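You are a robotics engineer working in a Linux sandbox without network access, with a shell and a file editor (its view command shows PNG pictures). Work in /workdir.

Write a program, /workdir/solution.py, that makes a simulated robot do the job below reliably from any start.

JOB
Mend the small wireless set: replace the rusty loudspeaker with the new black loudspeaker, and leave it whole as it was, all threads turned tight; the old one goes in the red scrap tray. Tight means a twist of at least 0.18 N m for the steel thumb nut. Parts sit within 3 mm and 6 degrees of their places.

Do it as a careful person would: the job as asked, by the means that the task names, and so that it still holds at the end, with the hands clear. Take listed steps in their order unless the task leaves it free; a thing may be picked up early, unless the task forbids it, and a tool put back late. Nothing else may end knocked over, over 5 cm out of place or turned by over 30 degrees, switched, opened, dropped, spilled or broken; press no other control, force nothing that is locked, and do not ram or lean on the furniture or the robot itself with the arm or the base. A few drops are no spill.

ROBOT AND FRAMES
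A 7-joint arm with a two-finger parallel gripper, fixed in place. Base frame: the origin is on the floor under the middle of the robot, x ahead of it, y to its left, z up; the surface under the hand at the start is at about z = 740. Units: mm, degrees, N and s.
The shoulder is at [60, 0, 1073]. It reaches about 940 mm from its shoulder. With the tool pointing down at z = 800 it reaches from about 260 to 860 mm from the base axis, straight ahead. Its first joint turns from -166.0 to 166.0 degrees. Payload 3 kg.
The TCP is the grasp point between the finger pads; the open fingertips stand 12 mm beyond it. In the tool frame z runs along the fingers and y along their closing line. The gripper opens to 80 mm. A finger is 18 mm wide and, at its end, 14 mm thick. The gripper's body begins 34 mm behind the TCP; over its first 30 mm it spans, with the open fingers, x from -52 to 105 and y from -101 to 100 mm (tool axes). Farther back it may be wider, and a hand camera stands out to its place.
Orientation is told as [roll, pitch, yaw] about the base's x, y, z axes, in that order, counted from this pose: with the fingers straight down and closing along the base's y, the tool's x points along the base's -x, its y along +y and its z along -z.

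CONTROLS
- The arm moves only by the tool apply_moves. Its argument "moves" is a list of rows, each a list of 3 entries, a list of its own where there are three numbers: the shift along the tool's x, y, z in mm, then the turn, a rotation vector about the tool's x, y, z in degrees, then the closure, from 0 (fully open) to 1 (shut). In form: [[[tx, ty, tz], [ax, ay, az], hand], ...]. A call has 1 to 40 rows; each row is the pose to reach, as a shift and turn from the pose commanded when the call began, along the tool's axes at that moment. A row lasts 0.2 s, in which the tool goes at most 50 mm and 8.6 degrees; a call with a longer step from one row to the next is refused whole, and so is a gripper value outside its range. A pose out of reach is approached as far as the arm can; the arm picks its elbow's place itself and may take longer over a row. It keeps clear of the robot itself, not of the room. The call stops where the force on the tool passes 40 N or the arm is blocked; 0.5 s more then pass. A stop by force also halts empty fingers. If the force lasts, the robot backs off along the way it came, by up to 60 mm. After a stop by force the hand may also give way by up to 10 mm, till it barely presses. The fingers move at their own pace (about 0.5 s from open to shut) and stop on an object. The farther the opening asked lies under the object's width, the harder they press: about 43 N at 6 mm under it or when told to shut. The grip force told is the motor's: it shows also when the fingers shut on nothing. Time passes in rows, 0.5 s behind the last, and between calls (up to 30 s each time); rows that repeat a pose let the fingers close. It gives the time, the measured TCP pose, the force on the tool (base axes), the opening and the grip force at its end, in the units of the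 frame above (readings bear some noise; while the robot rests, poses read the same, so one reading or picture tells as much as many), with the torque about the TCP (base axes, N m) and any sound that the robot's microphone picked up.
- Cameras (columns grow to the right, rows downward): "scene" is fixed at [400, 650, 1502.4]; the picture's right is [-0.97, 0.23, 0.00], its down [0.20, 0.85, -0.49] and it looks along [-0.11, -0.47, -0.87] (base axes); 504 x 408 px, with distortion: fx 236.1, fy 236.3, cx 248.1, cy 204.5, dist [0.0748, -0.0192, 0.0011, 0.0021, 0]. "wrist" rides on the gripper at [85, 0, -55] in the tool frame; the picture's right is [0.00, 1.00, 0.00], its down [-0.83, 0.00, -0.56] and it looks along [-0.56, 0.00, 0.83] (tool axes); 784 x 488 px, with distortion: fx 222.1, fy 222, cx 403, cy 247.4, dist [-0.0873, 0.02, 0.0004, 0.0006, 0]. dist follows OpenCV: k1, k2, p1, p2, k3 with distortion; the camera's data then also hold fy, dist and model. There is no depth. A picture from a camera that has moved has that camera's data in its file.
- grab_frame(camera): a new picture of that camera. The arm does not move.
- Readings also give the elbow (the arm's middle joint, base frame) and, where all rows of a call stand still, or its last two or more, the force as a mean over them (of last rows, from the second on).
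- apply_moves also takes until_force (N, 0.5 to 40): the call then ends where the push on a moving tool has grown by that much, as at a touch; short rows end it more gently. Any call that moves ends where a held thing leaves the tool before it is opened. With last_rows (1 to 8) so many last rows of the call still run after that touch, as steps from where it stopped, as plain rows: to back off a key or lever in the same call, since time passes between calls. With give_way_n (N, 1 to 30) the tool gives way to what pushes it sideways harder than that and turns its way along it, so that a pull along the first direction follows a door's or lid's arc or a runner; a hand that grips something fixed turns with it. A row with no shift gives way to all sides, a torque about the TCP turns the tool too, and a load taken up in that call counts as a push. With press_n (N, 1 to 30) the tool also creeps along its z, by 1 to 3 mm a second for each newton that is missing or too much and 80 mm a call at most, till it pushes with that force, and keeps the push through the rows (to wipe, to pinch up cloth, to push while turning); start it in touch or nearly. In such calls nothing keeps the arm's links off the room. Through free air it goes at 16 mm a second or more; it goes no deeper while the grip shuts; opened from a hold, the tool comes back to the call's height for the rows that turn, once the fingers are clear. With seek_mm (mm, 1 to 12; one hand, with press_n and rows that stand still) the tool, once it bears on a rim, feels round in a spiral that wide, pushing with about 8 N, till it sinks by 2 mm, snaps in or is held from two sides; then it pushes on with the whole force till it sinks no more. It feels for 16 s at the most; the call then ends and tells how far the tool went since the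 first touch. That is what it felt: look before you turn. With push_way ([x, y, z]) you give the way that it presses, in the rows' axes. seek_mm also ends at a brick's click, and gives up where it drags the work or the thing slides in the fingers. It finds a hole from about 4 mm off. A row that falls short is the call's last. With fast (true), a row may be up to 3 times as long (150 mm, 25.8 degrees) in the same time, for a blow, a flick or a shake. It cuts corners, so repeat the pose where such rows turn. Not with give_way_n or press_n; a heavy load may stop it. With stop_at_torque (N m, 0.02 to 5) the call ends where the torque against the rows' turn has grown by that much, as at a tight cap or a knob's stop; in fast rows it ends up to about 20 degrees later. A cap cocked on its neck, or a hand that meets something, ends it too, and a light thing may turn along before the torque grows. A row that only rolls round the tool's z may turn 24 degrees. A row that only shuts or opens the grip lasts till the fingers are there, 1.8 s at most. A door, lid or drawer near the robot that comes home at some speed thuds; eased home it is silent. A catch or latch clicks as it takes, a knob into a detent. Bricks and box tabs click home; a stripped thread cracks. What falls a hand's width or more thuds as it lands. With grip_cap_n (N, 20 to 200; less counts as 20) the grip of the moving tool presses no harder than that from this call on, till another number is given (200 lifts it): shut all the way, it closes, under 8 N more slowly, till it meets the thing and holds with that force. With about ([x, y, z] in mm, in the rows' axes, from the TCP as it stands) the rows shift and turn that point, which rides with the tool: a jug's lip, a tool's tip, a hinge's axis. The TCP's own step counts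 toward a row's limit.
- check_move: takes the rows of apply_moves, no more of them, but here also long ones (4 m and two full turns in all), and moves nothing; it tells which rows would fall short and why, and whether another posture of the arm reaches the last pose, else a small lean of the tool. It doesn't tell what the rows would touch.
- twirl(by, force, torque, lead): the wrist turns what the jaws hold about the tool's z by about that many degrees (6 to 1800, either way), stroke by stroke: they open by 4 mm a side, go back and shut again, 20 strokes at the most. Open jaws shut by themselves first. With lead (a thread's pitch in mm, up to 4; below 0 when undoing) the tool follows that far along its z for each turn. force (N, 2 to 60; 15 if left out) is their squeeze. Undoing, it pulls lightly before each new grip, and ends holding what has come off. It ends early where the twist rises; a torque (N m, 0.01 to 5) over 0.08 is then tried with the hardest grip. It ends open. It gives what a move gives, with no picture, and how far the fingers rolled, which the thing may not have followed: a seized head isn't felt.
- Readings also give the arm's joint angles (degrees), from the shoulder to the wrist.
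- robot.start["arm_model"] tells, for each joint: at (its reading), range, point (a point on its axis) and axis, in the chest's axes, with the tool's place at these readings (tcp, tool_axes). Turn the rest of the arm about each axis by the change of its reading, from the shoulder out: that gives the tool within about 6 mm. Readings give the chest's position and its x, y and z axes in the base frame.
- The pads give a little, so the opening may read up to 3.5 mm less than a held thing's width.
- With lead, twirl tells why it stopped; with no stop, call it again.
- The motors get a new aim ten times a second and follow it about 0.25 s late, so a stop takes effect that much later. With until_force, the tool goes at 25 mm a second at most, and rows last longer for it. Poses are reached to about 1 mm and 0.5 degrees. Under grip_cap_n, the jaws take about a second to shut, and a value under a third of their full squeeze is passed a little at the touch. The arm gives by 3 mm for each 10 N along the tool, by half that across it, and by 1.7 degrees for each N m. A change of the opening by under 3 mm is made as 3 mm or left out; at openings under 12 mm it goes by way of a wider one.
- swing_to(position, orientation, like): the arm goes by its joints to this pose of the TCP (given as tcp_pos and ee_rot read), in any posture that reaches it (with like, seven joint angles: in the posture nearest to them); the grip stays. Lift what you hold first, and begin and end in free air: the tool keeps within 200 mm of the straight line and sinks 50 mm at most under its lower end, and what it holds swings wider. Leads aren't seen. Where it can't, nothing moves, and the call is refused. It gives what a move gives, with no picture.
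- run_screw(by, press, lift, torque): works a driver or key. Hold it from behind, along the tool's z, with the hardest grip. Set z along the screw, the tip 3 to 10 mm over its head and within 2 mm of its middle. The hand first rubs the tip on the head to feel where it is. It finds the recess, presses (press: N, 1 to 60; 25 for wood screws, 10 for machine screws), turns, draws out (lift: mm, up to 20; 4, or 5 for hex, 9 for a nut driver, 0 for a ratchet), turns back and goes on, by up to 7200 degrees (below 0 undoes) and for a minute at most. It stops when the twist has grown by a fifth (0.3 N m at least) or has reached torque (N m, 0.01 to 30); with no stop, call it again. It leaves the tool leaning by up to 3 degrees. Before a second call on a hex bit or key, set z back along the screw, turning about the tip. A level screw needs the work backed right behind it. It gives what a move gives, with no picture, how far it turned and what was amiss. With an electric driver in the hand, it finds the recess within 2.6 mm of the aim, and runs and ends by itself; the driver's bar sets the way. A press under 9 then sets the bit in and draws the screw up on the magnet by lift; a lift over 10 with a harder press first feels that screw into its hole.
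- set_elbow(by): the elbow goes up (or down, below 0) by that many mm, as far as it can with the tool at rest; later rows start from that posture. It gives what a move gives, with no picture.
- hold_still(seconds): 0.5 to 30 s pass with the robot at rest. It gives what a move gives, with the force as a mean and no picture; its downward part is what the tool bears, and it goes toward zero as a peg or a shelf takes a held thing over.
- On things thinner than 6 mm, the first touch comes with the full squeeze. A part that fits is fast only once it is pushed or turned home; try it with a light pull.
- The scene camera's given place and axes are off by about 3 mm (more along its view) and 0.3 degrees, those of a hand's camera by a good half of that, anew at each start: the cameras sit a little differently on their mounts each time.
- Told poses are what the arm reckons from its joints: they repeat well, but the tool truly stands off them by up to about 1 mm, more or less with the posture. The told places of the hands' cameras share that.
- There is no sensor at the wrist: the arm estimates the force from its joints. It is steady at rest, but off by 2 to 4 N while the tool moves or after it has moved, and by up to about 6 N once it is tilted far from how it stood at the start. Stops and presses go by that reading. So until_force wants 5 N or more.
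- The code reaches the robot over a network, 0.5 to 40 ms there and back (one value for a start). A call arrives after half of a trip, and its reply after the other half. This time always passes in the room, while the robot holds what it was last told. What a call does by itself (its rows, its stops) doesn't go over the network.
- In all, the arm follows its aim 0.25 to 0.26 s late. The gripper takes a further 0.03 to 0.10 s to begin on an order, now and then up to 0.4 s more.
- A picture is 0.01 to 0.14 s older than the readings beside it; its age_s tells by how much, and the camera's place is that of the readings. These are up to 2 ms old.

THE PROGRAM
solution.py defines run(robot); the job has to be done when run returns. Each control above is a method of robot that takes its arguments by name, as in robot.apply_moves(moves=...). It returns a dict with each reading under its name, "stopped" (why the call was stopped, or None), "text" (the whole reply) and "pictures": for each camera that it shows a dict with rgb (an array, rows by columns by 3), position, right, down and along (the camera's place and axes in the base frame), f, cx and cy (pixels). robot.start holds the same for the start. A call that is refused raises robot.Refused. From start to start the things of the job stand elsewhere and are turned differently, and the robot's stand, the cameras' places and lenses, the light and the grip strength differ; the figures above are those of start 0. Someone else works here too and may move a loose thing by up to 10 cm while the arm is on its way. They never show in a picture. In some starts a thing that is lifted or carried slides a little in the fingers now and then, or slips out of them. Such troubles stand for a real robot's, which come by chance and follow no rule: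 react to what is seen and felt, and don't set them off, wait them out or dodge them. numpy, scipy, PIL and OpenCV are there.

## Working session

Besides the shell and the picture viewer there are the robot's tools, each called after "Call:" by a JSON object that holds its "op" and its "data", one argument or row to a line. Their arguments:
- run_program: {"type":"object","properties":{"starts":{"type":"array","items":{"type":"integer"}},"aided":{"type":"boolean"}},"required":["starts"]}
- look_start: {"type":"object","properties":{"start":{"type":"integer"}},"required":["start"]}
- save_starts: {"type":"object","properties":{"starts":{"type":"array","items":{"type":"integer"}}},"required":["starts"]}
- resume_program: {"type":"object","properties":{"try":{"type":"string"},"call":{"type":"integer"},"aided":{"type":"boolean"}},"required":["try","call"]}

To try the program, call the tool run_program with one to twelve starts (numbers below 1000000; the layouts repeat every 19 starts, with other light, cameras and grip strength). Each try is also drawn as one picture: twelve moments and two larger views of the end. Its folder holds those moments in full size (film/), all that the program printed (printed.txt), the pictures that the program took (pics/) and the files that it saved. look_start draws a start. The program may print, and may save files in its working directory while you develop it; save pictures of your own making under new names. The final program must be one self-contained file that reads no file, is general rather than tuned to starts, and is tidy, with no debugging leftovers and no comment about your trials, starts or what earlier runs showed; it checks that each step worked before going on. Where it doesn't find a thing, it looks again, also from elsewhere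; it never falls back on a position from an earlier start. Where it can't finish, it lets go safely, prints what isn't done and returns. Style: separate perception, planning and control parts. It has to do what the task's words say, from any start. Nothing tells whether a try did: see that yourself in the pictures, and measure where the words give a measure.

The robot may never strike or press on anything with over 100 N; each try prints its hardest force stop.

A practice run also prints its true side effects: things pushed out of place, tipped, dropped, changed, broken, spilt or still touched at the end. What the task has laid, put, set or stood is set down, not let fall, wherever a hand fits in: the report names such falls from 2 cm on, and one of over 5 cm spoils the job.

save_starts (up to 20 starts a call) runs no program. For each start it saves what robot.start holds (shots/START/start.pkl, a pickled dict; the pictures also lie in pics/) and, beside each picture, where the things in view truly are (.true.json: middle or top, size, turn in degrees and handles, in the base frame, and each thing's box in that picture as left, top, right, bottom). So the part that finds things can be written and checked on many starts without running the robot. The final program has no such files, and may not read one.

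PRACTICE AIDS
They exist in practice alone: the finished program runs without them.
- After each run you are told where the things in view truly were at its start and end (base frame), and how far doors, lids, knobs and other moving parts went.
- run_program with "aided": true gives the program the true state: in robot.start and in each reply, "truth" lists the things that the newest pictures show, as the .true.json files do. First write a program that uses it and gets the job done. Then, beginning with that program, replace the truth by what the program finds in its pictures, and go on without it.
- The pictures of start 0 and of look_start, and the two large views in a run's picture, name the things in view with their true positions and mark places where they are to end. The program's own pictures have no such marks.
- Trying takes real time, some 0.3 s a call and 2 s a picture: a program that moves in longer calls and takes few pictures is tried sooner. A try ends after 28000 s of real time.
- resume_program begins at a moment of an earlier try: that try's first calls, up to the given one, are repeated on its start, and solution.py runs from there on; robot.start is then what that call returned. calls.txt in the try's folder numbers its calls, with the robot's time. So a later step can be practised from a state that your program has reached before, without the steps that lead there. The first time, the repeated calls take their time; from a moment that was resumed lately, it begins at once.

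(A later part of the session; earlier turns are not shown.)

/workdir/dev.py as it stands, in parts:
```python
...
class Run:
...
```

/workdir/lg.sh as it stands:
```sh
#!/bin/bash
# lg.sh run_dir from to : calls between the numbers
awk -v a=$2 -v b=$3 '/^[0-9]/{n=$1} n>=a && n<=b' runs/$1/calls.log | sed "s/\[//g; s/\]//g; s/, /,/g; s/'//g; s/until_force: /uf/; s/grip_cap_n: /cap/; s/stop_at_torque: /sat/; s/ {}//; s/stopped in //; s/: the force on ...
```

Call:
{"op": "run_program", "data": {
  "starts": [4,9,5,6,7,16,8,10,15,17,18],
  "aided": true
}}

```text
start 4: the program ran to its end; ended at 962 s after 628 calls; force stops 0; side effects: none; picture: runs/029_start4/film.png
truly, at the start (base frame, mm): midget radio cabinet middle [679.0, 211.0, 798.0], turned -30.0 degrees; new black loudspeaker middle [447.0, 363.0, 764.0], turned 21.0 degrees; midget back cover middle [683.0, 217.0, 848.0], turned -30.0 degrees; steel thumb nut middle [620.0, 253.0, 848.0], turned -30.0 degrees; steel thumb nut middle [745.0, 181.0, 848.0], turned -30.0 degrees; red scrap tray top [540.0, 557.0, 744.0], turned 135.0 degrees; red scrap tray middle [540.0, 557.0, 754.0], turned -45.0 degrees; folded blue t-shirt middle [308.0, 744.0, 769.0], turned -44.0 degrees
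truly, at the end (base frame, mm): midget radio cabinet middle [680.0, 209.0, 798.0], turned -30.0 degrees; midget back cover middle [685.0, 215.0, 848.0], turned -29.0 degrees; steel thumb nut middle [621.0, 251.0, 848.0], turned -3.0 degrees; steel thumb nut middle [746.0, 180.0, 848.0], turned -47.0 degrees; rusty loudspeaker middle [541.0, 558.0, 768.0], turned -9.0 degrees; red scrap tray top [540.0, 557.0, 744.0], turned 135.0 degrees; radio leaflet middle [916.0, 443.0, 873.0], turned -50.0 degrees; red scrap tray middle [540.0, 557.0, 754.0], turned -45.0 degrees; silver valve screen middle [950.0, -80.0, 771.0], turned -45.0 degrees; silver valve screen middle [1003.0, -26.0, 771.0], turned -45.0 degrees
[190 t322 p26] !TROUBLE the part has left the fingers [682.8, 215.4, 873.8]
[282 t471 p51] !reach again new loudspeaker [447. 362. 740.]
[288 t477 p53] !reach again new loudspeaker [460. 305. 740.]
[302 t496 p57] !offset [1.03 2.17 0.  ]
[312 t512 p58] !nestled [1.05 0.65 0.19]
[552 t840 p98] !probes thumb nut 4
mended
[628 t962 p105] !END cpu 58

start 9: the program ran to its end; ended at 900 s after 584 calls; force stops 0; side effects: none; picture: runs/029_start9/film.png
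truly, at the start (base frame, mm): midget radio cabinet middle [725.0, 257.0, 798.0], turned -47.0 degrees; new black loudspeaker middle [308.0, 403.0, 764.0], turned -165.0 degrees; midget back cover middle [730.0, 262.0, 848.0], turned -47.0 degrees; steel thumb nut middle [682.0, 315.0, 848.0], turned -47.0 degrees; steel thumb nut middle [779.0, 210.0, 848.0], turned -47.0 degrees; red scrap tray top [505.0, 593.0, 744.0], turned 135.0 degrees; red scrap tray middle [505.0, 593.0, 754.0], turned -45.0 degrees; folded blue t-shirt middle [273.0, 779.0, 769.0], turned -44.0 degrees
truly, at the end (base frame, mm): midget radio cabinet middle [722.0, 258.0, 798.0], turned -47.0 degrees; midget back cover middle [727.0, 264.0, 848.0], turned -47.0 degrees; steel thumb nut middle [678.0, 315.0, 848.0], turned -35.0 degrees; steel thumb nut middle [776.0, 210.0, 848.0], turned 3.0 degrees; rusty loudspeaker middle [506.0, 596.0, 768.0], turned -20.0 degrees; red scrap tray top [505.0, 593.0, 744.0], turned 135.0 degrees; radio leaflet middle [890.0, 446.0, 873.0], turned -53.0 degrees; silver valve screen middle [968.0, 9.0, 771.0], turned -45.0 degrees; silver valve screen middle [914.0, -45.0, 771.0], turned -45.0 degrees; red scrap tray middle [505.0, 593.0, 754.0], turned -45.0 degrees
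[267 t441 p48] !reach again new loudspeaker [307. 403. 740.]
[281 t461 p52] !offset [-0.7 -2.3  0. ]
[287 t475 p53] !nestled [ 0.28 -2.14  0.92]
mended
[584 t900 p99] !END cpu 54

start 5: the program ran to its end; ended at 1855 s after 1206 calls; force stops 0; side effects: none; picture: runs/029_start5/film.png
truly, at the start (base frame, mm): midget radio cabinet middle [761.0, 230.0, 798.0], turned -69.0 degrees; new black loudspeaker middle [520.0, 330.0, 764.0], turned 130.0 degrees; midget back cover middle [768.0, 233.0, 848.0], turned -69.0 degrees; steel thumb nut middle [742.0, 300.0, 848.0], turned -69.0 degrees; steel thumb nut middle [794.0, 166.0, 848.0], turned -69.0 degrees; red scrap tray top [605.0, 527.0, 744.0], turned -119.0 degrees
truly, at the end (base frame, mm): midget radio cabinet middle [773.0, 217.0, 798.0], turned -61.0 degrees; midget back cover middle [780.0, 221.0, 848.0], turned -61.0 degrees; steel thumb nut middle [745.0, 284.0, 848.0], turned -27.0 degrees; steel thumb nut middle [814.0, 157.0, 848.0], turned 144.0 degrees; rusty loudspeaker middle [608.0, 529.0, 768.0], turned -43.0 degrees; red scrap tray top [605.0, 527.0, 744.0], turned -119.0 degrees; radio leaflet middle [1007.0, 482.0, 873.0], turned -37.0 degrees; red scrap tray middle [605.0, 527.0, 754.0], turned 61.0 degrees; silver valve screen middle [1056.0, -45.0, 771.0], turned -45.0 degrees; silver valve screen middle [1109.0, 9.0, 771.0], turned -45.0 degrees
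[166 t290 p15] !TROUBLE the part has left the fingers [793.1, 168.5, 861.4]
[301 t509 p18] !TROUBLE a thumb nut does not come off [816.1, 162.9, 861.0]
[441 t741 p21] !TROUBLE a thumb nut does not come off [815.8, 161.4, 861.3]
[581 t981 p24] !TROUBLE a thumb nut does not come off [815.3, 160.6, 862.0]
[761 t1282 p60] !reach again new loudspeaker [520. 330. 740.]
[775 t1304 p64] !offset [0.62 2.32 0.  ]
[785 t1320 p65] !nestled [-0.34  1.4   1.  ]
mended
[1206 t1855 p116] !END cpu 61

start 6: the program ran to its end; ended at 952 s after 608 calls; force stops 0; side effects: none; picture: runs/029_start6/film.png
truly, at the start (base frame, mm): midget radio cabinet middle [767.0, 210.0, 798.0], turned -68.0 degrees; new black loudspeaker middle [491.0, 286.0, 764.0], turned -113.0 degrees; midget back cover middle [773.0, 213.0, 848.0], turned -68.0 degrees; steel thumb nut middle [746.0, 280.0, 848.0], turned -68.0 degrees; steel thumb nut middle [800.0, 146.0, 848.0], turned -68.0 degrees; red scrap tray top [540.0, 557.0, 744.0], turned 135.0 degrees; red scrap tray middle [540.0, 557.0, 754.0], turned -45.0 degrees
truly, at the end (base frame, mm): midget radio cabinet middle [765.0, 210.0, 798.0], turned -68.0 degrees; midget back cover middle [772.0, 213.0, 848.0], turned -68.0 degrees; steel thumb nut middle [744.0, 279.0, 848.0], turned -39.0 degrees; steel thumb nut middle [799.0, 146.0, 848.0], turned -23.0 degrees; rusty loudspeaker middle [540.0, 559.0, 768.0], turned -26.0 degrees; red scrap tray top [540.0, 557.0, 744.0], turned 135.0 degrees; radio leaflet middle [932.0, 458.0, 873.0], turned -45.0 degrees; silver valve screen middle [1003.0, -26.0, 771.0], turned -45.0 degrees; silver valve screen middle [950.0, -80.0, 771.0], turned -45.0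 degrees; glass valve middle [1079.0, -69.0, 792.0], turned -60.0 degrees
[193 t327 p28] !slid shelf 0.85/12 [ 1.27  0.15 29.48] d [-0.1  0.1 -6.9  0.3  0.2  0.2] w 9.4 err[-0.1  0.2  0.8] dyaw-0.2 tilt0.
[269 t451 p49] !reach again new loudspeaker [491. 286. 740.]
[283 t469 p53] !offset [0.67 2.3  0.  ]
[293 t485 p54] !nestled [0.47 0.55 0.69]
[303 t495 p57] !reach again clamp [683. 501. 740.]
[364 t585 p71] !TROUBLE the part has left the fingers [358.7, 439.2, 787.4]
mended
[608 t952 p105] !END cpu 90

start 7: the program ran to its end; ended at 1105 s after 721 calls; force stops 0; side effects: none; picture: runs/029_start7/film.png
truly, at the start (base frame, mm): midget radio cabinet middle [771.0, 291.0, 798.0], turned -62.0 degrees; new black loudspeaker middle [405.0, 506.0, 764.0], turned -86.0 degrees; midget back cover middle [777.0, 295.0, 848.0], turned -62.0 degrees; steel thumb nut middle [743.0, 358.0, 848.0], turned -62.0 degrees; steel thumb nut middle [811.0, 231.0, 848.0], turned -62.0 degrees; red scrap tray top [576.0, 663.0, 744.0], turned 135.0 degrees
truly, at the end (base frame, mm): midget radio cabinet middle [772.0, 290.0, 798.0], turned -61.0 degrees; midget back cover middle [779.0, 295.0, 848.0], turned -61.0 degrees; steel thumb nut middle [744.0, 357.0, 848.0], turned -123.0 degrees; steel thumb nut middle [814.0, 231.0, 848.0], turned 57.0 degrees; rusty loudspeaker middle [570.0, 658.0, 768.0], turned 109.0 degrees; red scrap tray top [576.0, 663.0, 744.0], turned 135.0 degrees; radio leaflet middle [923.0, 542.0, 873.0], turned -38.0 degrees; silver valve screen middle [985.0, 26.0, 771.0], turned -45.0 degrees; silver valve screen middle [1039.0, 80.0, 771.0], turned -45.0 degrees
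[342 t592 p48] !reach again new loudspeaker [405. 505. 740.]
[356 t612 p52] !offset [ 1.65 -1.74  0.  ]
[364 t627 p53] !nestled [ 1.82 -1.12  1.72]
[403 t673 p60] !probes clamp 4
[414 t688 p63] !reach again clamp [540. 125. 740.]
[455 t738 p69] !probes clamp 4
mended
[721 t1105 p103] !END cpu 61

start 16: the program ran to its end; ended at 928 s after 602 calls; force stops 0; side effects: none; picture: runs/029_start16/film.png
truly, at the start (base frame, mm): midget radio cabinet middle [609.0, 333.0, 798.0], turned -75.0 degrees; new black loudspeaker middle [361.0, 544.0, 764.0], turned -76.0 degrees; midget back cover middle [616.0, 335.0, 848.0], turned -75.0 degrees; steel thumb nut middle [597.0, 405.0, 848.0], turned -75.0 degrees; steel thumb nut middle [634.0, 265.0, 848.0], turned -75.0 degrees; red scrap tray top [540.0, 699.0, 744.0], turned 135.0 degrees
truly, at the end (base frame, mm): midget radio cabinet middle [605.0, 332.0, 798.0], turned -76.0 degrees; midget back cover middle [611.0, 334.0, 848.0], turned -75.0 degrees; steel thumb nut middle [594.0, 404.0, 848.0], turned -48.0 degrees; steel thumb nut middle [630.0, 265.0, 848.0], turned -99.0 degrees; rusty loudspeaker middle [536.0, 693.0, 768.0], turned 114.0 degrees; red scrap tray top [540.0, 699.0, 744.0], turned 135.0 degrees; radio leaflet middle [832.0, 532.0, 873.0], turned -40.0 degrees; red scrap tray middle [540.0, 699.0, 754.0], turned -45.0 degrees
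[268 t445 p48] !reach again new loudspeaker [361. 543. 740.]
[282 t465 p52] !offset [-0.93  2.21  0.  ]
[288 t478 p53] !nestled [0.83 0.89 0.74]
mended
[602 t928 p99] !END cpu 54

start 8: the program ran to its end; ended at 316 s after 193 calls; force stops 0; side effects: mr bridge is still touched; picture: runs/029_start8/film.png
truly, at the start (base frame, mm): midget radio cabinet middle [547.0, 220.0, 798.0], turned -49.0 degrees; new black loudspeaker middle [338.0, 501.0, 764.0], turned 114.0 degrees; midget back cover middle [552.0, 225.0, 848.0], turned -49.0 degrees; steel thumb nut middle [505.0, 279.0, 848.0], turned -49.0 degrees; steel thumb nut middle [600.0, 171.0, 848.0], turned -49.0 degrees; red scrap tray top [470.0, 628.0, 744.0], turned 135.0 degrees
truly, at the end (base frame, mm): midget radio cabinet middle [545.0, 220.0, 798.0], turned -49.0 degrees; new black loudspeaker middle [338.0, 501.0, 764.0], turned 114.0 degrees; white speaker clamp middle [503.0, 279.0, 778.0], turned -49.0 degrees; plywood shelf middle [549.0, 225.0, 904.0], turned -49.0 degrees; blue battery pack middle [517.0, 197.0, 901.0], turned -49.0 degrees; red wireless module middle [582.0, 253.0, 903.0], turned -49.0 degrees; midget back cover middle [661.0, -9.0, 751.0], turned 40.0 degrees; steel thumb nut middle [561.0, 500.0, 747.0], turned 69.0 degrees; steel thumb nut middle [460.0, 440.0, 747.0], turned 176.0 degrees; rusty loudspeaker middle [550.0, 225.0, 774.0], turned -49.0 degrees; red scrap tray top [470.0, 628.0, 744.0], turned 135.0 degrees; radio leaflet middle [861.0, 515.0, 873.0], turned -42.0 degrees; silver valve screen middle [879.0, -9.0, 771.0], turned -45.0 degrees; red scrap tray middle [470.0, 628.0, 754.0], turned -45.0 degrees; silver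 valve screen middle [933.0, 45.0, 771.0], turned -45.0 degrees
[192 t314 p27] !TROUBLE a pose is out of reach [548.9, 225.2, 892.5]
[193 t316 p27] !TROUBLE a pose is out of reach [548.7, 225.0, 911.0]
[193 t316 p27] !TROUBLE a pose is out of reach [548.7, 225.0, 911.0]
[193 t316 p27] !TROUBLE a pose is out of reach [548.7, 225.0, 911.0]
[193 t316 p27] !TROUBLE a pose is out of reach [548.7, 225.0, 911.0]
[193 t316 p27] !TROUBLE a pose is out of reach [548.7, 225.0, 911.0]
[193 t316 p27] !EXCEPTION
le "solution.py", line 1835, in park
    self._carry(raised(placing.tool(part), 45))
    ~~~~~~~~~~~^^^^^^^^^^^^^^^^^^^^^^^^^^^^^^^^
  File "solution.py", line 1815, in _carry
    self.arm.travel(tool, hanging=max(12, tool[2, 3] - lowest(part.shape, tool @ part.in_hand)))
    ~~~~~~~~~~~~~~~^^^^^^^^^^^^^^^^^^^^^^^^^^^^^^^^^^^^^^^^^^^^^^^^^^^^^^^^^^^^^^^^^^^^^^^^^^^^^
  File "solution.py", line 1522, in travel
    raise Trouble("a pose is out of reach")
<run_path>.Trouble: a pose is out of reach

[193 t316 p27] !END cpu 24

start 10: the program ran to its end; ended at 954 s after 650 calls; force stops 0; side effects: none; picture: runs/029_start10/film.png
truly, at the start (base frame, mm): midget radio cabinet middle [624.0, 229.0, 798.0], turned -109.0 degrees; new black loudspeaker middle [338.0, 476.0, 764.0], turned -5.0 degrees; midget back cover middle [631.0, 227.0, 848.0], turned -109.0 degrees; steel thumb nut middle [654.0, 295.0, 848.0], turned -109.0 degrees; steel thumb nut middle [607.0, 159.0, 848.0], turned -109.0 degrees; red scrap tray top [470.0, 628.0, 744.0], turned 135.0 degrees; red scrap tray middle [470.0, 628.0, 754.0], turned -45.0 degrees
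truly, at the end (base frame, mm): midget radio cabinet middle [624.0, 229.0, 798.0], turned -109.0 degrees; midget back cover middle [632.0, 225.0, 848.0], turned -109.0 degrees; steel thumb nut middle [655.0, 294.0, 848.0], turned -102.0 degrees; steel thumb nut middle [607.0, 158.0, 848.0], turned -98.0 degrees; rusty loudspeaker middle [470.0, 630.0, 768.0], turned -78.0 degrees; red scrap tray top [470.0, 628.0, 744.0], turned 135.0 degrees; radio leaflet middle [829.0, 454.0, 873.0], turned -42.0 degrees; silver valve screen middle [879.0, -9.0, 771.0], turned -45.0 degrees; silver valve screen middle [933.0, 45.0, 771.0], turned -45.0 degrees
[276 t449 p51] !offset [-1.6  -1.79  0.  ]
[284 t464 p52] !nestled [-0.96 -1.54  0.89]
[451 t663 p83] !probes thumb nut 5
[569 t820 p93] !probes thumb nut 5
mended
[650 t954 p100] !END cpu 56

start 15: the program ran to its end; ended at 885 s after 578 calls; force stops 0; side effects: none; picture: runs/029_start15/film.png
truly, at the start (base frame, mm): midget radio cabinet middle [506.0, 361.0, 798.0], turned -42.0 degrees; new black loudspeaker middle [293.0, 507.0, 764.0], turned 162.0 degrees; midget back cover middle [511.0, 366.0, 848.0], turned -42.0 degrees; steel thumb nut middle [458.0, 414.0, 848.0], turned -42.0 degrees; steel thumb nut middle [565.0, 318.0, 848.0], turned -42.0 degrees; red scrap tray top [434.0, 663.0, 744.0], turned 135.0 degrees; red scrap tray middle [434.0, 663.0, 754.0], turned -45.0 degrees
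truly, at the end (base frame, mm): midget radio cabinet middle [504.0, 360.0, 798.0], turned -42.0 degrees; midget back cover middle [510.0, 367.0, 848.0], turned -42.0 degrees; steel thumb nut middle [456.0, 414.0, 848.0], turned -7.0 degrees; steel thumb nut middle [563.0, 318.0, 848.0], turned -26.0 degrees; rusty loudspeaker middle [434.0, 666.0, 768.0], turned -14.0 degrees; red scrap tray top [434.0, 663.0, 744.0], turned 135.0 degrees; red scrap tray middle [434.0, 663.0, 754.0], turned -45.0 degrees; radio leaflet middle [840.0, 519.0, 873.0], turned -49.0 degrees
[267 t442 p48] !reach again new loudspeaker [292. 507. 740.]
[281 t463 p52] !offset [-1.9  -1.46  0.  ]
[287 t477 p53] !nestled [-0.74 -1.33  0.82]
mended
[578 t885 p99] !END cpu 53

start 17: the program ran to its end; ended at 1000 s after 729 calls; force stops 0; side effects: none; picture: runs/029_start17/film.png
truly, at the start (base frame, mm): midget radio cabinet middle [575.0, 318.0, 798.0], turned 2.0 degrees; new black loudspeaker middle [331.0, 460.0, 764.0], turned -62.0 degrees; midget back cover middle [575.0, 325.0, 848.0], turned 2.0 degrees; steel thumb nut middle [503.0, 323.0, 848.0], turned 2.0 degrees; steel thumb nut middle [647.0, 327.0, 848.0], turned 2.0 degrees; red scrap tray top [450.0, 602.0, 744.0], turned -146.0 degrees
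truly, at the end (base frame, mm): midget radio cabinet middle [574.0, 319.0, 798.0], turned 2.0 degrees; midget back cover middle [574.0, 327.0, 848.0], turned 2.0 degrees; steel thumb nut middle [502.0, 324.0, 848.0], turned 58.0 degrees; steel thumb nut middle [645.0, 329.0, 848.0], turned 20.0 degrees; rusty loudspeaker middle [452.0, 606.0, 768.0], turned 29.0 degrees; red scrap tray top [450.0, 602.0, 744.0], turned -146.0 degrees; red scrap tray middle [450.0, 602.0, 754.0], turned 34.0 degrees; radio leaflet middle [812.0, 589.0, 873.0], turned -50.0 degrees
[266 t431 p48] !reach again new loudspeaker [331. 461. 740.]
[280 t450 p52] !offset [ 1.45 -1.91  0.  ]
[290 t466 p53] !nestled [ 1.81 -2.43  1.11]
[339 t518 p60] !probes clamp 5
[395 t580 p67] !probes clamp 5
[460 t648 p74] !probes shelf 6
[534 t732 p87] !probes thumb nut 5
mended
[729 t1000 p104] !END cpu 55

start 18: the program ran to its end; ended at 2711 s after 870 calls; force stops 0; side effects: none; picture: runs/029_start18/film.png
truly, at the start (base frame, mm): midget radio cabinet middle [706.0, 237.0, 798.0], turned -13.0 degrees; new black loudspeaker middle [383.0, 463.0, 764.0], turned -152.0 degrees; midget back cover middle [707.0, 244.0, 848.0], turned -13.0 degrees; steel thumb nut middle [637.0, 260.0, 848.0], turned -13.0 degrees; steel thumb nut middle [777.0, 227.0, 848.0], turned -13.0 degrees; red scrap tray top [505.0, 663.0, 744.0], turned 135.0 degrees; red scrap tray middle [505.0, 663.0, 754.0], turned -45.0 degrees
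truly, at the end (base frame, mm): midget radio cabinet middle [706.0, 236.0, 798.0], turned -13.0 degrees; midget back cover middle [708.0, 243.0, 848.0], turned -13.0 degrees; steel thumb nut middle [544.0, 301.0, 747.0], turned 40.0 degrees; steel thumb nut middle [521.0, 451.0, 747.0], turned 94.0 degrees; rusty loudspeaker middle [499.0, 656.0, 768.0], turned 130.0 degrees; red scrap tray top [505.0, 663.0, 744.0], turned 135.0 degrees; radio leaflet middle [849.0, 478.0, 873.0], turned -45.0 degrees; red scrap tray middle [505.0, 663.0, 754.0], turned -45.0 degrees
[266 t433 p48] !reach again new loudspeaker [384. 463. 740.]
[281 t455 p52] !offset [-0.59 -2.33  0.  ]
[291 t472 p53] !nestled [-0.14 -1.25  1.06]
[294 t475 p54] !TROUBLE the new loudspeaker does not sit right [707.9, 238.6, 915.7]
[374 t569 p67] !probes clamp 4
[419 t618 p74] !probes shelf 4
[456 t663 p83] !reach again thumb nut [544. 301. 740.]
[870 t2711 p208] !EXCEPTION
on.py", line 2192, in g
    r=f(self,*a,**k)
  File "solution.py", line 2116, in fit
    self.handler.take(part, self.planner.any_grasp)
    ~~~~~~~~~~~~~~~~~^^^^^^^^^^^^^^^^^^^^^^^^^^^^^^
  File "solution.py", line 2192, in g
    r=f(self,*a,**k)
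  File "solution.py", line 1764, in take
    self.grip(part, choose)
    ~~~~~~~~~^^^^^^^^^^^^^^
  File "solution.py", line 1759, in grip
    raise Trouble(f"the {part.name} could not be gripped")
<run_path>.Trouble: the thumb nut could not be gripped

[870 t2711 p208] !END cpu 1625
```

```bash
cd /workdir && ./lg.sh 029_start5 158 182 175 | cut -c1-175; echo ...; ./lg.sh 029_start5 205 216 175
```

```text
158 apply 2 t275.6 794.6,162.8,860.7 0.1,0.0,-160.1 F-0.6,0.5,-1.0 T-0.09,-0.18,0.0 w35.5 J-9,56,32,71,-30,61,-174 
159 apply 12 t278.6 793.7,166.0,860.6 0.2,-0.1,-77.4 F0.1,0.1,-1.0 T-0.08,0.16,-0.2 w35.5 J23,52,-14,72,13,57,84 
160 apply 1 {cap60} t279.5 794.1,165.9,860.6 0.2,-0.1,-76.9 F0.6,0.3,0.2 T-0.14,0.32,-0.19 w24.9 J23,52,-14,72,13,57,84 
161 apply 12 t282.4 794.4,162.4,860.6 0.1,-0.2,-160.4 F-1.8,-6.4,-0.9 T-0.1,-0.25,-0.32 w24.8 J-9,56,32,71,-30,62,-173 
162 apply 1 t284.0 794.3,162.4,860.7 0.0,-0.2,-160.3 F-0.5,0.8,-1.1 T-0.04,-0.22,-0.25 w35.6 J-9,56,32,71,-30,62,-174 
163 apply 2 t284.9 794.4,162.3,860.6 0.0,-0.2,-160.3 F-0.3,1.1,-1.3 T-0.05,-0.23,-0.25 w35.6 J-9,56,32,71,-30,62,-174 
164 apply 12 t287.8 793.9,166.3,859.6 -0.3,0.2,-77.6 F0.2,0.1,-1.7 T-0.06,0.01,-0.01 w35.6 J22,52,-14,71,13,58,84 
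165 apply 1 {cap60} t288.7 793.8,165.8,860.3 0.0,-0.3,-77.0 F0.2,-0.8,-1.1 T-0.14,0.14,-0.02 w24.9 J23,52,-14,72,13,58,84 
166 apply 12 t290.2 793.1,168.5,861.4 0.0,0.2,4.9 F-1.8,0.8,-1.2 T0.09,-0.19,-0.16 w0.0 J13,51,0,72,0,57,8 row 5: the held thing left the tool; the commanded pose is now the m
 # !TROUBLE the part has left the fingers 793.1,168.5,861.4
 # REGROUP thumb nut
167 apply 1 t291.2 793.5,167.3,860.9 0.0,0.2,4.9 F0.2,0.1,-1.9 T0.14,-0.14,-0.07 w20.0 J13,51,0,72,0,57,8 
168 apply 13 {uf20} t294.3 792.8,167.1,915.7 0.0,0.2,4.9 F0.9,-0.2,-1.3 T-0.15,-0.01,-0.08 w20.0 J13,47,0,71,0,62,8 
 # SEARCH thumb nut
169 apply 1 t295.4 792.8,167.1,915.6 0.0,0.2,4.9 F0.9,-0.3,-1.0 T-0.12,-0.02,-0.08 w80.0 J13,47,0,71,0,62,8 
170 apply 1 t296.2 793.0,167.1,942.1 0.0,0.2,4.9 F1.0,0.2,-2.8 T0.06,0.18,-0.07 w80.0 J13,45,0,70,0,65,8 
171 swing 0 t297.4 765.3,159.3,950.6 0.3,14.9,12.9 F0.9,0.9,-1.9 T0.0,0.06,-0.12 w80.0 J12,52,2,55,-1,88,0 
172 grab_ 0 t297.4 765.3,159.3,950.6 0.3,14.9,12.9 F0.9,0.9,-1.9 T0.0,0.06,-0.12 w80.0 J12,52,2,55,-1,88,0 
 # cab True 0.98/20 780.54 225.95 -61.29 err0.4 0.6 0. dyaw-
 # seat thumb nut True 0.84/3 -0.15 0.16 1.51 0. 0. 0. err0.2 1. 1. dyaw0.0 tilt0.0/0
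 # PUT_ASIDE thumb nut
 # TAKE thumb nut
173 apply 1 t299.2 765.3,159.4,950.6 0.3,14.9,12.9 F1.0,0.7,-1.9 T-0.01,0.08,-0.12 w44.0 J12,52,2,55,-1,88,0 
174 swing 0 t301.0 815.1,163.2,960.2 -0.2,-0.1,57.1 F0.5,1.0,-2.2 T-0.27,0.03,-0.26 w44.0 J12,50,1,60,-1,71,-45 
175 grab_ 0 t301.0 815.1,163.2,960.2 -0.2,-0.1,57.1 F0.5,1.0,-2.2 T-0.27,0.03,-0.26 w44.0 J12,50,1,60,-1,71,-45 
 # cab True 0.99/10 780.94 225.82 -61.27 err0.8 0.4 0. dyaw-
 # seat thumb nut True 0.91/3 -0.1 -0.14 1.81 0. 0. 0. err0.4 0.7 1.3 dyaw0.0 tilt0.0/0
176 apply 4 t302.6 815.1,163.2,885.6 -0.2,-0.1,56.9 F1.4,0.5,-0.4 T-0.16,0.12,-0.03 w44.0 J12,54,1,63,-1,63,-44 
177 grab_ 0 t302.6 815.1,163.2,885.6 -0.2,-0.1,56.9 F1.4,0.5,-0.4 T-0.16,0.12,-0.03 w44.0 J12,54,1,63,-1,63,-44 
 # cab True 0.99/10 780.85 225.93 -61.2 err0.7 0.5 0. dyaw-
 # seat thumb nut True 0.85/3 -0.12 0.19 1.27 0. 0. 0. err0.6 1. 0.8 dyaw0.0 tilt0.0/0
178 apply 6 {uf9} t304.7 815.5,162.7,865.3 -0.2,-0.1,56.9 F1.2,0.5,-0.8 T-0.14,0.11,-0.1 w44.0 J12,56,1,63,-1,61,-44 
179 apply 6 {uf9} t306.4 815.4,163.4,856.2 0.2,0.1,57.4 F0.5,0.2,0.1 T-0.11,0.04,-0.07 w44.0 J11,57,1,62,-1,61,-45 
180 apply 1 {cap200} t307.8 815.2,163.5,856.0 0.2,0.1,57.6 F1.6,0.2,-0.4 T-0.08,0.18,-0.03 w24.6 J11,57,1,62,-1,61,-45 
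181 apply 7 t309.8 815.5,163.7,856.5 -0.1,-0.1,-154.7 F-0.9,0.4,-1.9 T-0.2,-0.1,-0.19 w24.8 J-3,60,25,61,-24,64,-183 
182 apply 1 t310.7 815.6,163.7,856.6 -0.1,-0.1,-154.7 F-0.3,0.3,-2.2 T-0.13,-0.12,-0.16 w35.8 J-3,60,25,61,-24,64,-183 
...
205 apply 1 {cap30} t351.0 815.8,163.1,858.9 -0.4,0.2,-81.7 F1.5,2.0,-1.1 T-0.29,0.26,-0.14 w24.6 J24,59,-21,61,20,64,86 
206 apply 12 t353.9 815.9,163.5,859.2 0.1,-0.2,-162.7 F1.8,0.8,-1.3 T0.04,-0.03,-0.08 w25.2 J-1,59,23,61,-22,64,-176 
207 apply 1 t354.8 815.8,163.5,859.2 0.1,-0.2,-162.7 F0.9,0.3,-1.2 T-0.09,-0.07,0.02 w36.2 J-1,59,23,61,-22,64,-176 
208 apply 2 t355.8 815.9,163.5,859.2 0.1,-0.2,-162.7 F0.6,0.4,-1.2 T-0.06,-0.09,0.0 w36.2 J-1,59,23,61,-22,64,-176 
209 apply 12 t358.7 815.9,163.6,859.2 -0.2,0.2,-82.1 F0.1,0.9,-1.1 T-0.11,0.01,0.04 w36.2 J24,58,-19,61,19,63,86 
210 apply 1 {cap30} t359.8 815.6,163.1,859.5 -0.1,0.2,-81.9 F-1.1,-0.3,0.8 T0.01,-0.15,0.05 w24.6 J24,58,-19,62,19,63,86 
211 apply 12 t362.8 816.2,163.7,860.6 -0.1,-0.1,-162.5 F3.3,3.6,-1.3 T-0.03,0.09,-0.38 w25.3 J-2,59,24,61,-23,64,-176 
212 apply 1 t363.7 816.2,163.6,860.6 -0.1,-0.1,-162.4 F-0.1,0.7,-1.3 T-0.06,0.09,-0.24 w36.2 J-2,59,24,61,-23,64,-176 
213 apply 2 t364.6 816.2,163.6,860.6 -0.1,-0.1,-162.5 F-0.2,0.6,-1.3 T-0.05,0.08,-0.26 w36.2 J-2,59,24,61,-23,64,-176 
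214 apply 12 t367.5 815.9,163.6,860.1 -0.3,-0.1,-81.6 F-0.2,0.4,-0.2 T0.0,-0.04,0.02 w36.2 J24,59,-21,61,20,64,86 
215 apply 1 {cap30} t368.6 815.6,163.5,860.4 -0.3,-0.1,-81.3 F-1.1,0.1,0.6 T0.09,-0.08,-0.02 w24.6 J24,59,-21,61,20,64,86 
216 apply 12 t371.6 816.0,163.5,860.9 0.0,-0.3,-163.0 F2.3,2.0,-0.8 T-0.01,0.09,-0.14 w25.2 J-2,59,23,61,-22,64,-176 
```

```bash
cd /workdir && awk '/\[45[0-9] t66/{f=1} f' runs/029_start18/steps.log | head -24 | cut -c1-150; grep -n "sit right" -B3 -A5 runs/029_start18/steps.log | cut -c1-170
```

```text
[454 t662 p82]  loose thumb nut True 0.88/5 [471.92 340.93 740.  ] err[ 0.9 -0.1  0.5] dyaw0.0 tilt0.0/0
[456 t663 p83]  loose thumb nut True 0.73/25 [544.43 301.19 740.  ] err[0.4 0.2 0.5] dyaw0.0 tilt0.0/0
[456 t663 p83] !reach again thumb nut [544. 301. 740.]
[456 t663 p83] !TROUBLE the hand cannot get at the thumb nut [471.6, 340.9, 784.8]
[456 t663 p83] REGROUP thumb nut
[458 t675 p83] SEARCH thumb nut
[462 t678 p84]   cab True 0.99/10 [708.18 242.53] -13.1 err[ 0.6 -0.3  0. ] dy
[462 t678 p84]  seat thumb nut False 0.17/3 [-100.78   20.02 -100.      0.      0.     11.3 ] err[0.4 0.2 0.5] dyaw0.0 tilt0.0/0
[462 t678 p84]  loose thumb nut True 0.81/45 [544.58 300.31 740.  ] err[ 0.6 -0.7  0.5] dyaw0.0 tilt0.0/0
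[462 t678 p84] FASTEN thumb nut
[462 t678 p84] FIT thumb nut
[462 t678 p84] TAKE thumb nut
[466 t706 p85]  seat thumb nut False 0.08/3 [-100.44   19.2  -100.      0.      0.     11.3 ] err[ 0.6 -0.7  0.5] dyaw0.0 tilt0.0/0
[466 t706 p85]  loose thumb nut True 0.73/45 [544.46 300.97 740.  ] err[ 0.5 -0.   0.5] dyaw0.0 tilt0.0/0
[468 t715 p86]  seat thumb nut False 0.24/3 [-100.71   19.82 -100.      0.      0.     11.3 ] err[ 0.5 -0.   0.5] dyaw0.0 tilt0.0/0
[468 t715 p86]  loose thumb nut False 0.24/45 [544.46 300.97 740.  ] err[ 0.5 -0.   0.5] dyaw0.0 tilt0.0/0
[468 t715 p86] SEARCH thumb nut
[472 t727 p87]   cab True 0.99/10 [707.99 242.58] -13.09 err[ 0.4 -0.2  0. ] dy
[472 t727 p87]  seat thumb nut False 0.23/3 [-100.51   19.82 -100.      0.      0.     11.3 ] err[ 0.5 -0.   0.5] dyaw0.0 tilt0.0/0
[472 t727 p87]  loose thumb nut True 0.80/45 [544.56 300.44 740.  ] err[ 0.6 -0.6  0.5] dyaw0.0 tilt0.0/0
[472 t727 p87] !reach again thumb nut [545. 300. 740.]
[476 t754 p88]  seat thumb nut False 0.08/3 [-100.29   19.33 -100.      0.      0.     11.3 ] err[ 0.6 -0.6  0.5] dyaw0.0 tilt0.0/0
[476 t754 p88]  loose thumb nut True 0.77/45 [544.85 300.95 740.  ] err[ 0.8 -0.1  0.5] dyaw0.0 tilt0.0/0
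[478 t762 p89]  seat thumb nut False 0.26/3 [-100.13   19.89 -100.      0.      0.     11.3 ] err[ 0.8 -0.1  0.5] dyaw0.0 tilt0.0/0
104-[291 t472 p53] !nestled [-0.14 -1.25  1.06]
105-[294 t475 p54]  seat new loudspeaker False 0.69/1 [  0.34  -1.36 -10.     0.     0.     0.17] err[ -0.2  -0.1 -10. ] dyaw3.5 tilt0.0/0
106-[294 t475 p54]  loose new loudspeaker True 0.71/21 [707.5  244.11 753.  ] err[-0.5  2.1  3. ] dyaw3.5 tilt0.0/0
107:[294 t475 p54] !TROUBLE the new loudspeaker does not sit right [707.9, 238.6, 915.7]
108-[294 t475 p54] REGROUP new loudspeaker
109-[296 t478 p54] SEARCH new loudspeaker
110-[300 t482 p55]   cab True 0.93/5 [707.82 242.85] -13.14 err[0.2 0.  0. ] dyaw-
111-[300 t482 p55]  seat new loudspeaker True 0.68/1 [-0.06 -0.89  0.    0.11  0.78 -0.  ] err[-0.1 -0.1 -0. ] dyaw3.4 tilt0.8/0
112-[300 t482 p55] FIT new loudspeaker
```

```bash
cd /workdir && python3 -c "
from dev import *
r=Run(29,5)
for k in range(8,30):
    m=r.pics[k]; print(k,m['n'],m['t'],[(t['centre'],t['yaw'],t['tilt']) for t in m['truth'] if 'nut' in t['name'] and t['centre'][2]>800], [(t['centre'][:2],t['yaw']) for t in m['truth'] if 'cabinet' in t['name']])
"; ./lg.sh 029_start5 78 118 175 | grep -v '#' | awk '{$4="";print}' | cut -c1-150
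```

```text
8 28 38.2 [([742.0, 300.0, 848.0], -69.0, 0), ([794.0, 166.0, 848.0], -69.0, 0)] [([761.0, 230.0], -69.0)]
9 31 53.6 [([742.0, 300.0, 848.0], -69.0, 0), ([794.0, 166.0, 848.0], -69.0, 0)] [([761.0, 230.0], -69.0)]
10 33 55.3 [([742.0, 300.0, 848.0], -69.0, 0), ([794.0, 166.0, 848.0], -69.0, 0)] [([761.0, 230.0], -69.0)]
11 86 151.4 [([743.0, 299.0, 875.0], 23.0, 0), ([793.0, 166.0, 848.0], -69.0, 0)] [([761.0, 230.0], -69.0)]
12 88 155.5 [([793.0, 166.0, 848.0], -69.0, 0)] [([761.0, 230.0], -69.0)]
13 93 162.6 [([793.0, 166.0, 848.0], -69.0, 0)] [([761.0, 230.0], -69.0)]
14 96 167.3 [([793.0, 166.0, 848.0], -69.0, 0)] [([761.0, 230.0], -69.0)]
15 98 168.9 [([793.0, 166.0, 848.0], -69.0, 0)] [([761.0, 230.0], -69.0)]
16 172 297.4 [([815.0, 162.0, 848.0], -132.0, 0)] [([774.0, 222.0], -61.0)]
17 175 301.0 [([815.0, 162.0, 848.0], -132.0, 0)] [([774.0, 222.0], -61.0)]
18 177 302.6 [([815.0, 162.0, 848.0], -132.0, 0)] [([774.0, 222.0], -61.0)]
19 307 520.1 [([815.0, 162.0, 848.0], -115.0, 0)] [([774.0, 221.0], -61.0)]
20 310 523.1 [([815.0, 162.0, 848.0], -115.0, 0)] [([774.0, 221.0], -61.0)]
21 312 524.8 [([815.0, 162.0, 848.0], -115.0, 0)] [([774.0, 221.0], -61.0)]
22 447 752.2 [([815.0, 160.0, 848.0], -97.0, 0)] [([774.0, 220.0], -61.0)]
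23 450 755.3 [([815.0, 160.0, 848.0], -97.0, 0)] [([774.0, 220.0], -61.0)]
24 452 756.9 [([815.0, 160.0, 848.0], -97.0, 0)] [([774.0, 220.0], -61.0)]
25 587 992.9 [([813.0, 159.0, 853.0], 63.0, 0)] [([772.0, 218.0], -61.0)]
26 590 995.9 [([813.0, 159.0, 853.0], 63.0, 0)] [([772.0, 218.0], -61.0)]
27 592 997.6 [([813.0, 159.0, 853.0], 63.0, 0)] [([772.0, 218.0], -61.0)]
28 645 1092.0 [([813.0, 158.0, 875.0], -164.0, 0)] [([772.0, 218.0], -61.0)]
29 647 1095.9 [] [([772.0, 218.0], -61.0)]
78 apply 1  742.6,300.2,860.5 0.0,0.0,-153.1 F0.4,0.5,-1.2 T-0.1,-0.09,-0.05 w36.0 J7,52,24,74,-22,58,-172
79 apply 2  742.5,300.3,860.6 0.0,0.0,-153.1 F0.3,0.5,-1.2 T-0.09,-0.13,-0.05 w36.0 J7,52,24,74,-22,58,-172
80 apply 12  742.1,301.5,859.7 0.0,-0.1,-69.1 F0.2,0.8,-1.0 T-0.03,-0.01,-0.13 w36.0 J40,52,-23,74,21,58,83
81 apply 1  t143.4 742.6,301.1,861.0 0.0,-0.1,-68.6 F0.2,0.5,0.8 T-0.01,0.07,-0.05 w25.3 J40,52,-22,74,21,58,82
82 apply 12  742.6,301.3,861.2 -0.1,-0.1,-152.9 F-1.9,1.6,2.1 T-0.1,-0.03,-0.25 w25.3 J7,53,24,74,-22,58,-173
83 apply 1  t147.5 742.6,301.3,861.2 -0.2,-0.1,-153.1 F-2.3,1.7,2.2 T-0.09,-0.04,-0.26 w25.1 J7,53,24,74,-22,58,-172
84 apply 10  t150.1 742.4,300.3,872.1 -0.1,-0.1,-153.4 F0.9,1.0,-1.0 T-0.22,0.1,-0.1 w25.1 J7,52,25,74,-22,59,-172
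85 apply 4  t151.4 742.5,300.2,883.0 -0.1,-0.1,-153.4 F0.7,-0.9,-1.0 T0.06,0.1,-0.13 w25.1 J6,51,25,74,-22,60,-172
86 grab_ 0  742.5,300.2,883.0 -0.1,-0.1,-153.4 F0.7,-0.9,-1.0 T0.06,0.1,-0.13 w25.1 J6,51,25,74,-22,60,-172
87 apply 15  591.5,78.4,799.1 0.2,0.1,161.1 F0.4,-0.3,-1.7 T-0.03,-0.2,0.12 w25.1 J-8,27,15,129,-16,26,-141
88 grab_ 0  591.5,78.4,799.1 0.2,0.1,161.1 F0.4,-0.3,-1.7 T-0.03,-0.2,0.12 w25.1 J-8,27,15,129,-16,26,-141
89 apply 10  t158.1 590.5,78.7,761.5 0.2,0.1,161.1 F-0.4,0.2,-2.3 T-0.05,-0.14,0.09 w25.1 J-6,33,12,127,-19,22,-139
90 apply 10  t160.1 591.3,78.7,754.9 0.2,0.1,161.1 F-0.8,-0.2,-0.2 T-0.04,-0.04,0.02 w25.1 J-6,34,12,127,-19,21,-139 row 8 TOUCH
91 apply 1  591.3,78.7,754.8 0.2,0.1,161.1 F-0.5,0.1,-1.0 T-0.05,-0.05,0.03 w44.1 J-6,34,12,127,-19,21,-139
92 apply 5  590.7,78.4,834.8 0.2,0.1,161.1 F0.7,0.9,-0.5 T-0.17,-0.13,-0.01 w44.1 J-11,22,18,130,-14,30,-143
93 grab_ 0  590.7,78.4,834.8 0.2,0.1,161.1 F0.7,0.9,-0.5 T-0.17,-0.13,-0.01 w44.1 J-11,22,18,130,-14,30,-143
94 apply 4  590.4,78.4,943.0 0.2,0.1,161.2 F1.3,0.5,-1.6 T-0.16,0.03,-0.05 w44.1 J-14,9,23,129,-5,43,-149
95 swing 0  793.2,165.6,960.3 0.1,-0.1,57.7 F-0.5,0.5,-1.7 T-0.13,-0.18,-0.18 w44.1 J12,44,2,70,-1,67,-45
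96 grab_ 0  793.2,165.6,960.3 0.1,-0.1,57.7 F-0.5,0.5,-1.7 T-0.13,-0.18,-0.18 w44.1 J12,44,2,70,-1,67,-45
97 apply 4  793.6,165.8,884.3 0.1,-0.1,57.8 F0.7,0.1,-0.3 T0.09,0.12,-0.08 w44.1 J12,49,2,72,-1,59,-44
98 grab_ 0  793.6,165.8,884.3 0.1,-0.1,57.8 F0.7,0.1,-0.3 T0.09,0.12,-0.08 w44.1 J12,49,2,72,-1,59,-44
99 apply 6  t171.0 793.9,166.3,866.1 0.1,-0.1,57.8 F-0.2,0.5,-0.4 T-0.04,0.03,0.07 w44.1 J12,51,2,72,-1,57,-44
100 apply 6  t172.7 794.0,166.5,855.6 0.1,-0.1,57.8 F0.6,-1.2,-0.7 T0.09,0.07,-0.05 w44.1 J12,52,2,72,-1,56,-44
101 apply 1  t174.2 793.5,166.8,855.7 0.0,-0.1,57.9 F-1.3,-0.8,-0.6 T-0.04,0.0,0.14 w24.8 J12,51,2,72,-1,56,-44
102 apply 7  794.4,164.3,856.2 0.3,0.0,-154.4 F2.1,-2.0,-1.3 T-0.17,-0.04,-0.49 w24.6 J-6,55,27,71,-26,60,-181
103 apply 1  794.0,166.0,855.8 0.2,0.0,-153.6 F0.2,0.5,-0.9 T-0.14,0.03,-0.13 w35.6 J-6,55,27,71,-26,60,-182
104 apply 2  794.0,166.3,854.6 0.2,0.0,-153.7 F0.5,-0.1,-1.1 T-0.01,0.02,-0.13 w35.6 J-5,55,27,71,-26,60,-182
105 apply 12  793.8,165.6,854.2 0.0,0.0,-78.6 F1.1,0.9,-1.3 T-0.12,-0.03,-0.09 w35.6 J27,54,-21,72,20,58,82
106 apply 1  t182.0 794.5,166.5,855.7 0.1,0.0,-78.1 F2.2,2.7,1.6 T-0.09,-0.02,-0.14 w25.0 J27,54,-21,71,20,58,82
107 apply 12  793.4,164.0,856.1 0.2,-0.1,-163.3 F-4.0,-4.0,0.4 T-0.13,-0.01,-0.18 w24.9 J-5,55,26,71,-24,59,-173
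108 apply 1  793.4,164.0,856.0 0.1,-0.1,-163.4 F0.7,1.1,0.5 T-0.23,0.02,-0.21 w35.8 J-5,55,26,71,-24,59,-173
109 apply 2  793.5,163.9,856.1 0.1,-0.1,-163.4 F0.5,1.3,0.6 T-0.25,0.01,-0.22 w35.8 J-5,55,26,71,-24,59,-173
110 apply 12  794.0,165.8,855.4 0.0,0.1,-79.7 F-0.2,0.4,-0.8 T-0.02,-0.11,-0.07 w35.8 J26,53,-20,72,19,58,84
111 apply 1  t191.5 794.2,165.8,855.8 0.1,0.0,-79.2 F3.2,-1.3,-2.0 T-0.04,-0.07,-0.01 w25.0 J26,53,-20,72,18,58,83
112 apply 12  794.3,164.4,856.4 0.2,0.1,-162.7 F1.4,-3.8,-0.9 T-0.24,0.01,-0.01 w24.9 J-6,55,27,71,-26,59,-173
113 apply 1  793.5,166.7,856.2 0.2,0.1,-163.1 F0.9,0.2,-1.4 T-0.08,0.05,-0.08 w35.9 J-5,55,27,71,-26,59,-172
114 apply 2  793.5,166.5,856.0 0.2,0.1,-163.2 F0.8,0.2,-1.3 T-0.12,0.02,-0.07 w35.9 J-5,55,27,71,-26,59,-172
115 apply 12  793.9,165.9,855.9 -0.1,0.1,-78.3 F1.0,0.0,-1.0 T0.06,0.02,-0.11 w35.9 J26,54,-20,71,19,58,82
116 apply 1  t200.2 793.9,166.4,856.2 0.1,-0.2,-78.2 F0.2,-1.0,-1.0 T0.19,-0.1,-0.09 w25.0 J27,53,-20,72,19,58,82
117 apply 12  794.3,163.9,857.0 0.2,0.3,-162.4 F-0.3,-3.4,-1.6 T-0.29,-0.09,-0.01 w24.8 J-6,55,27,72,-26,59,-173
118 apply 1  794.4,163.9,857.1 0.2,0.4,-162.5 F-1.2,0.4,-2.3 T-0.18,-0.07,-0.05 w35.8 J-5,55,27,72,-26,59,-173
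```

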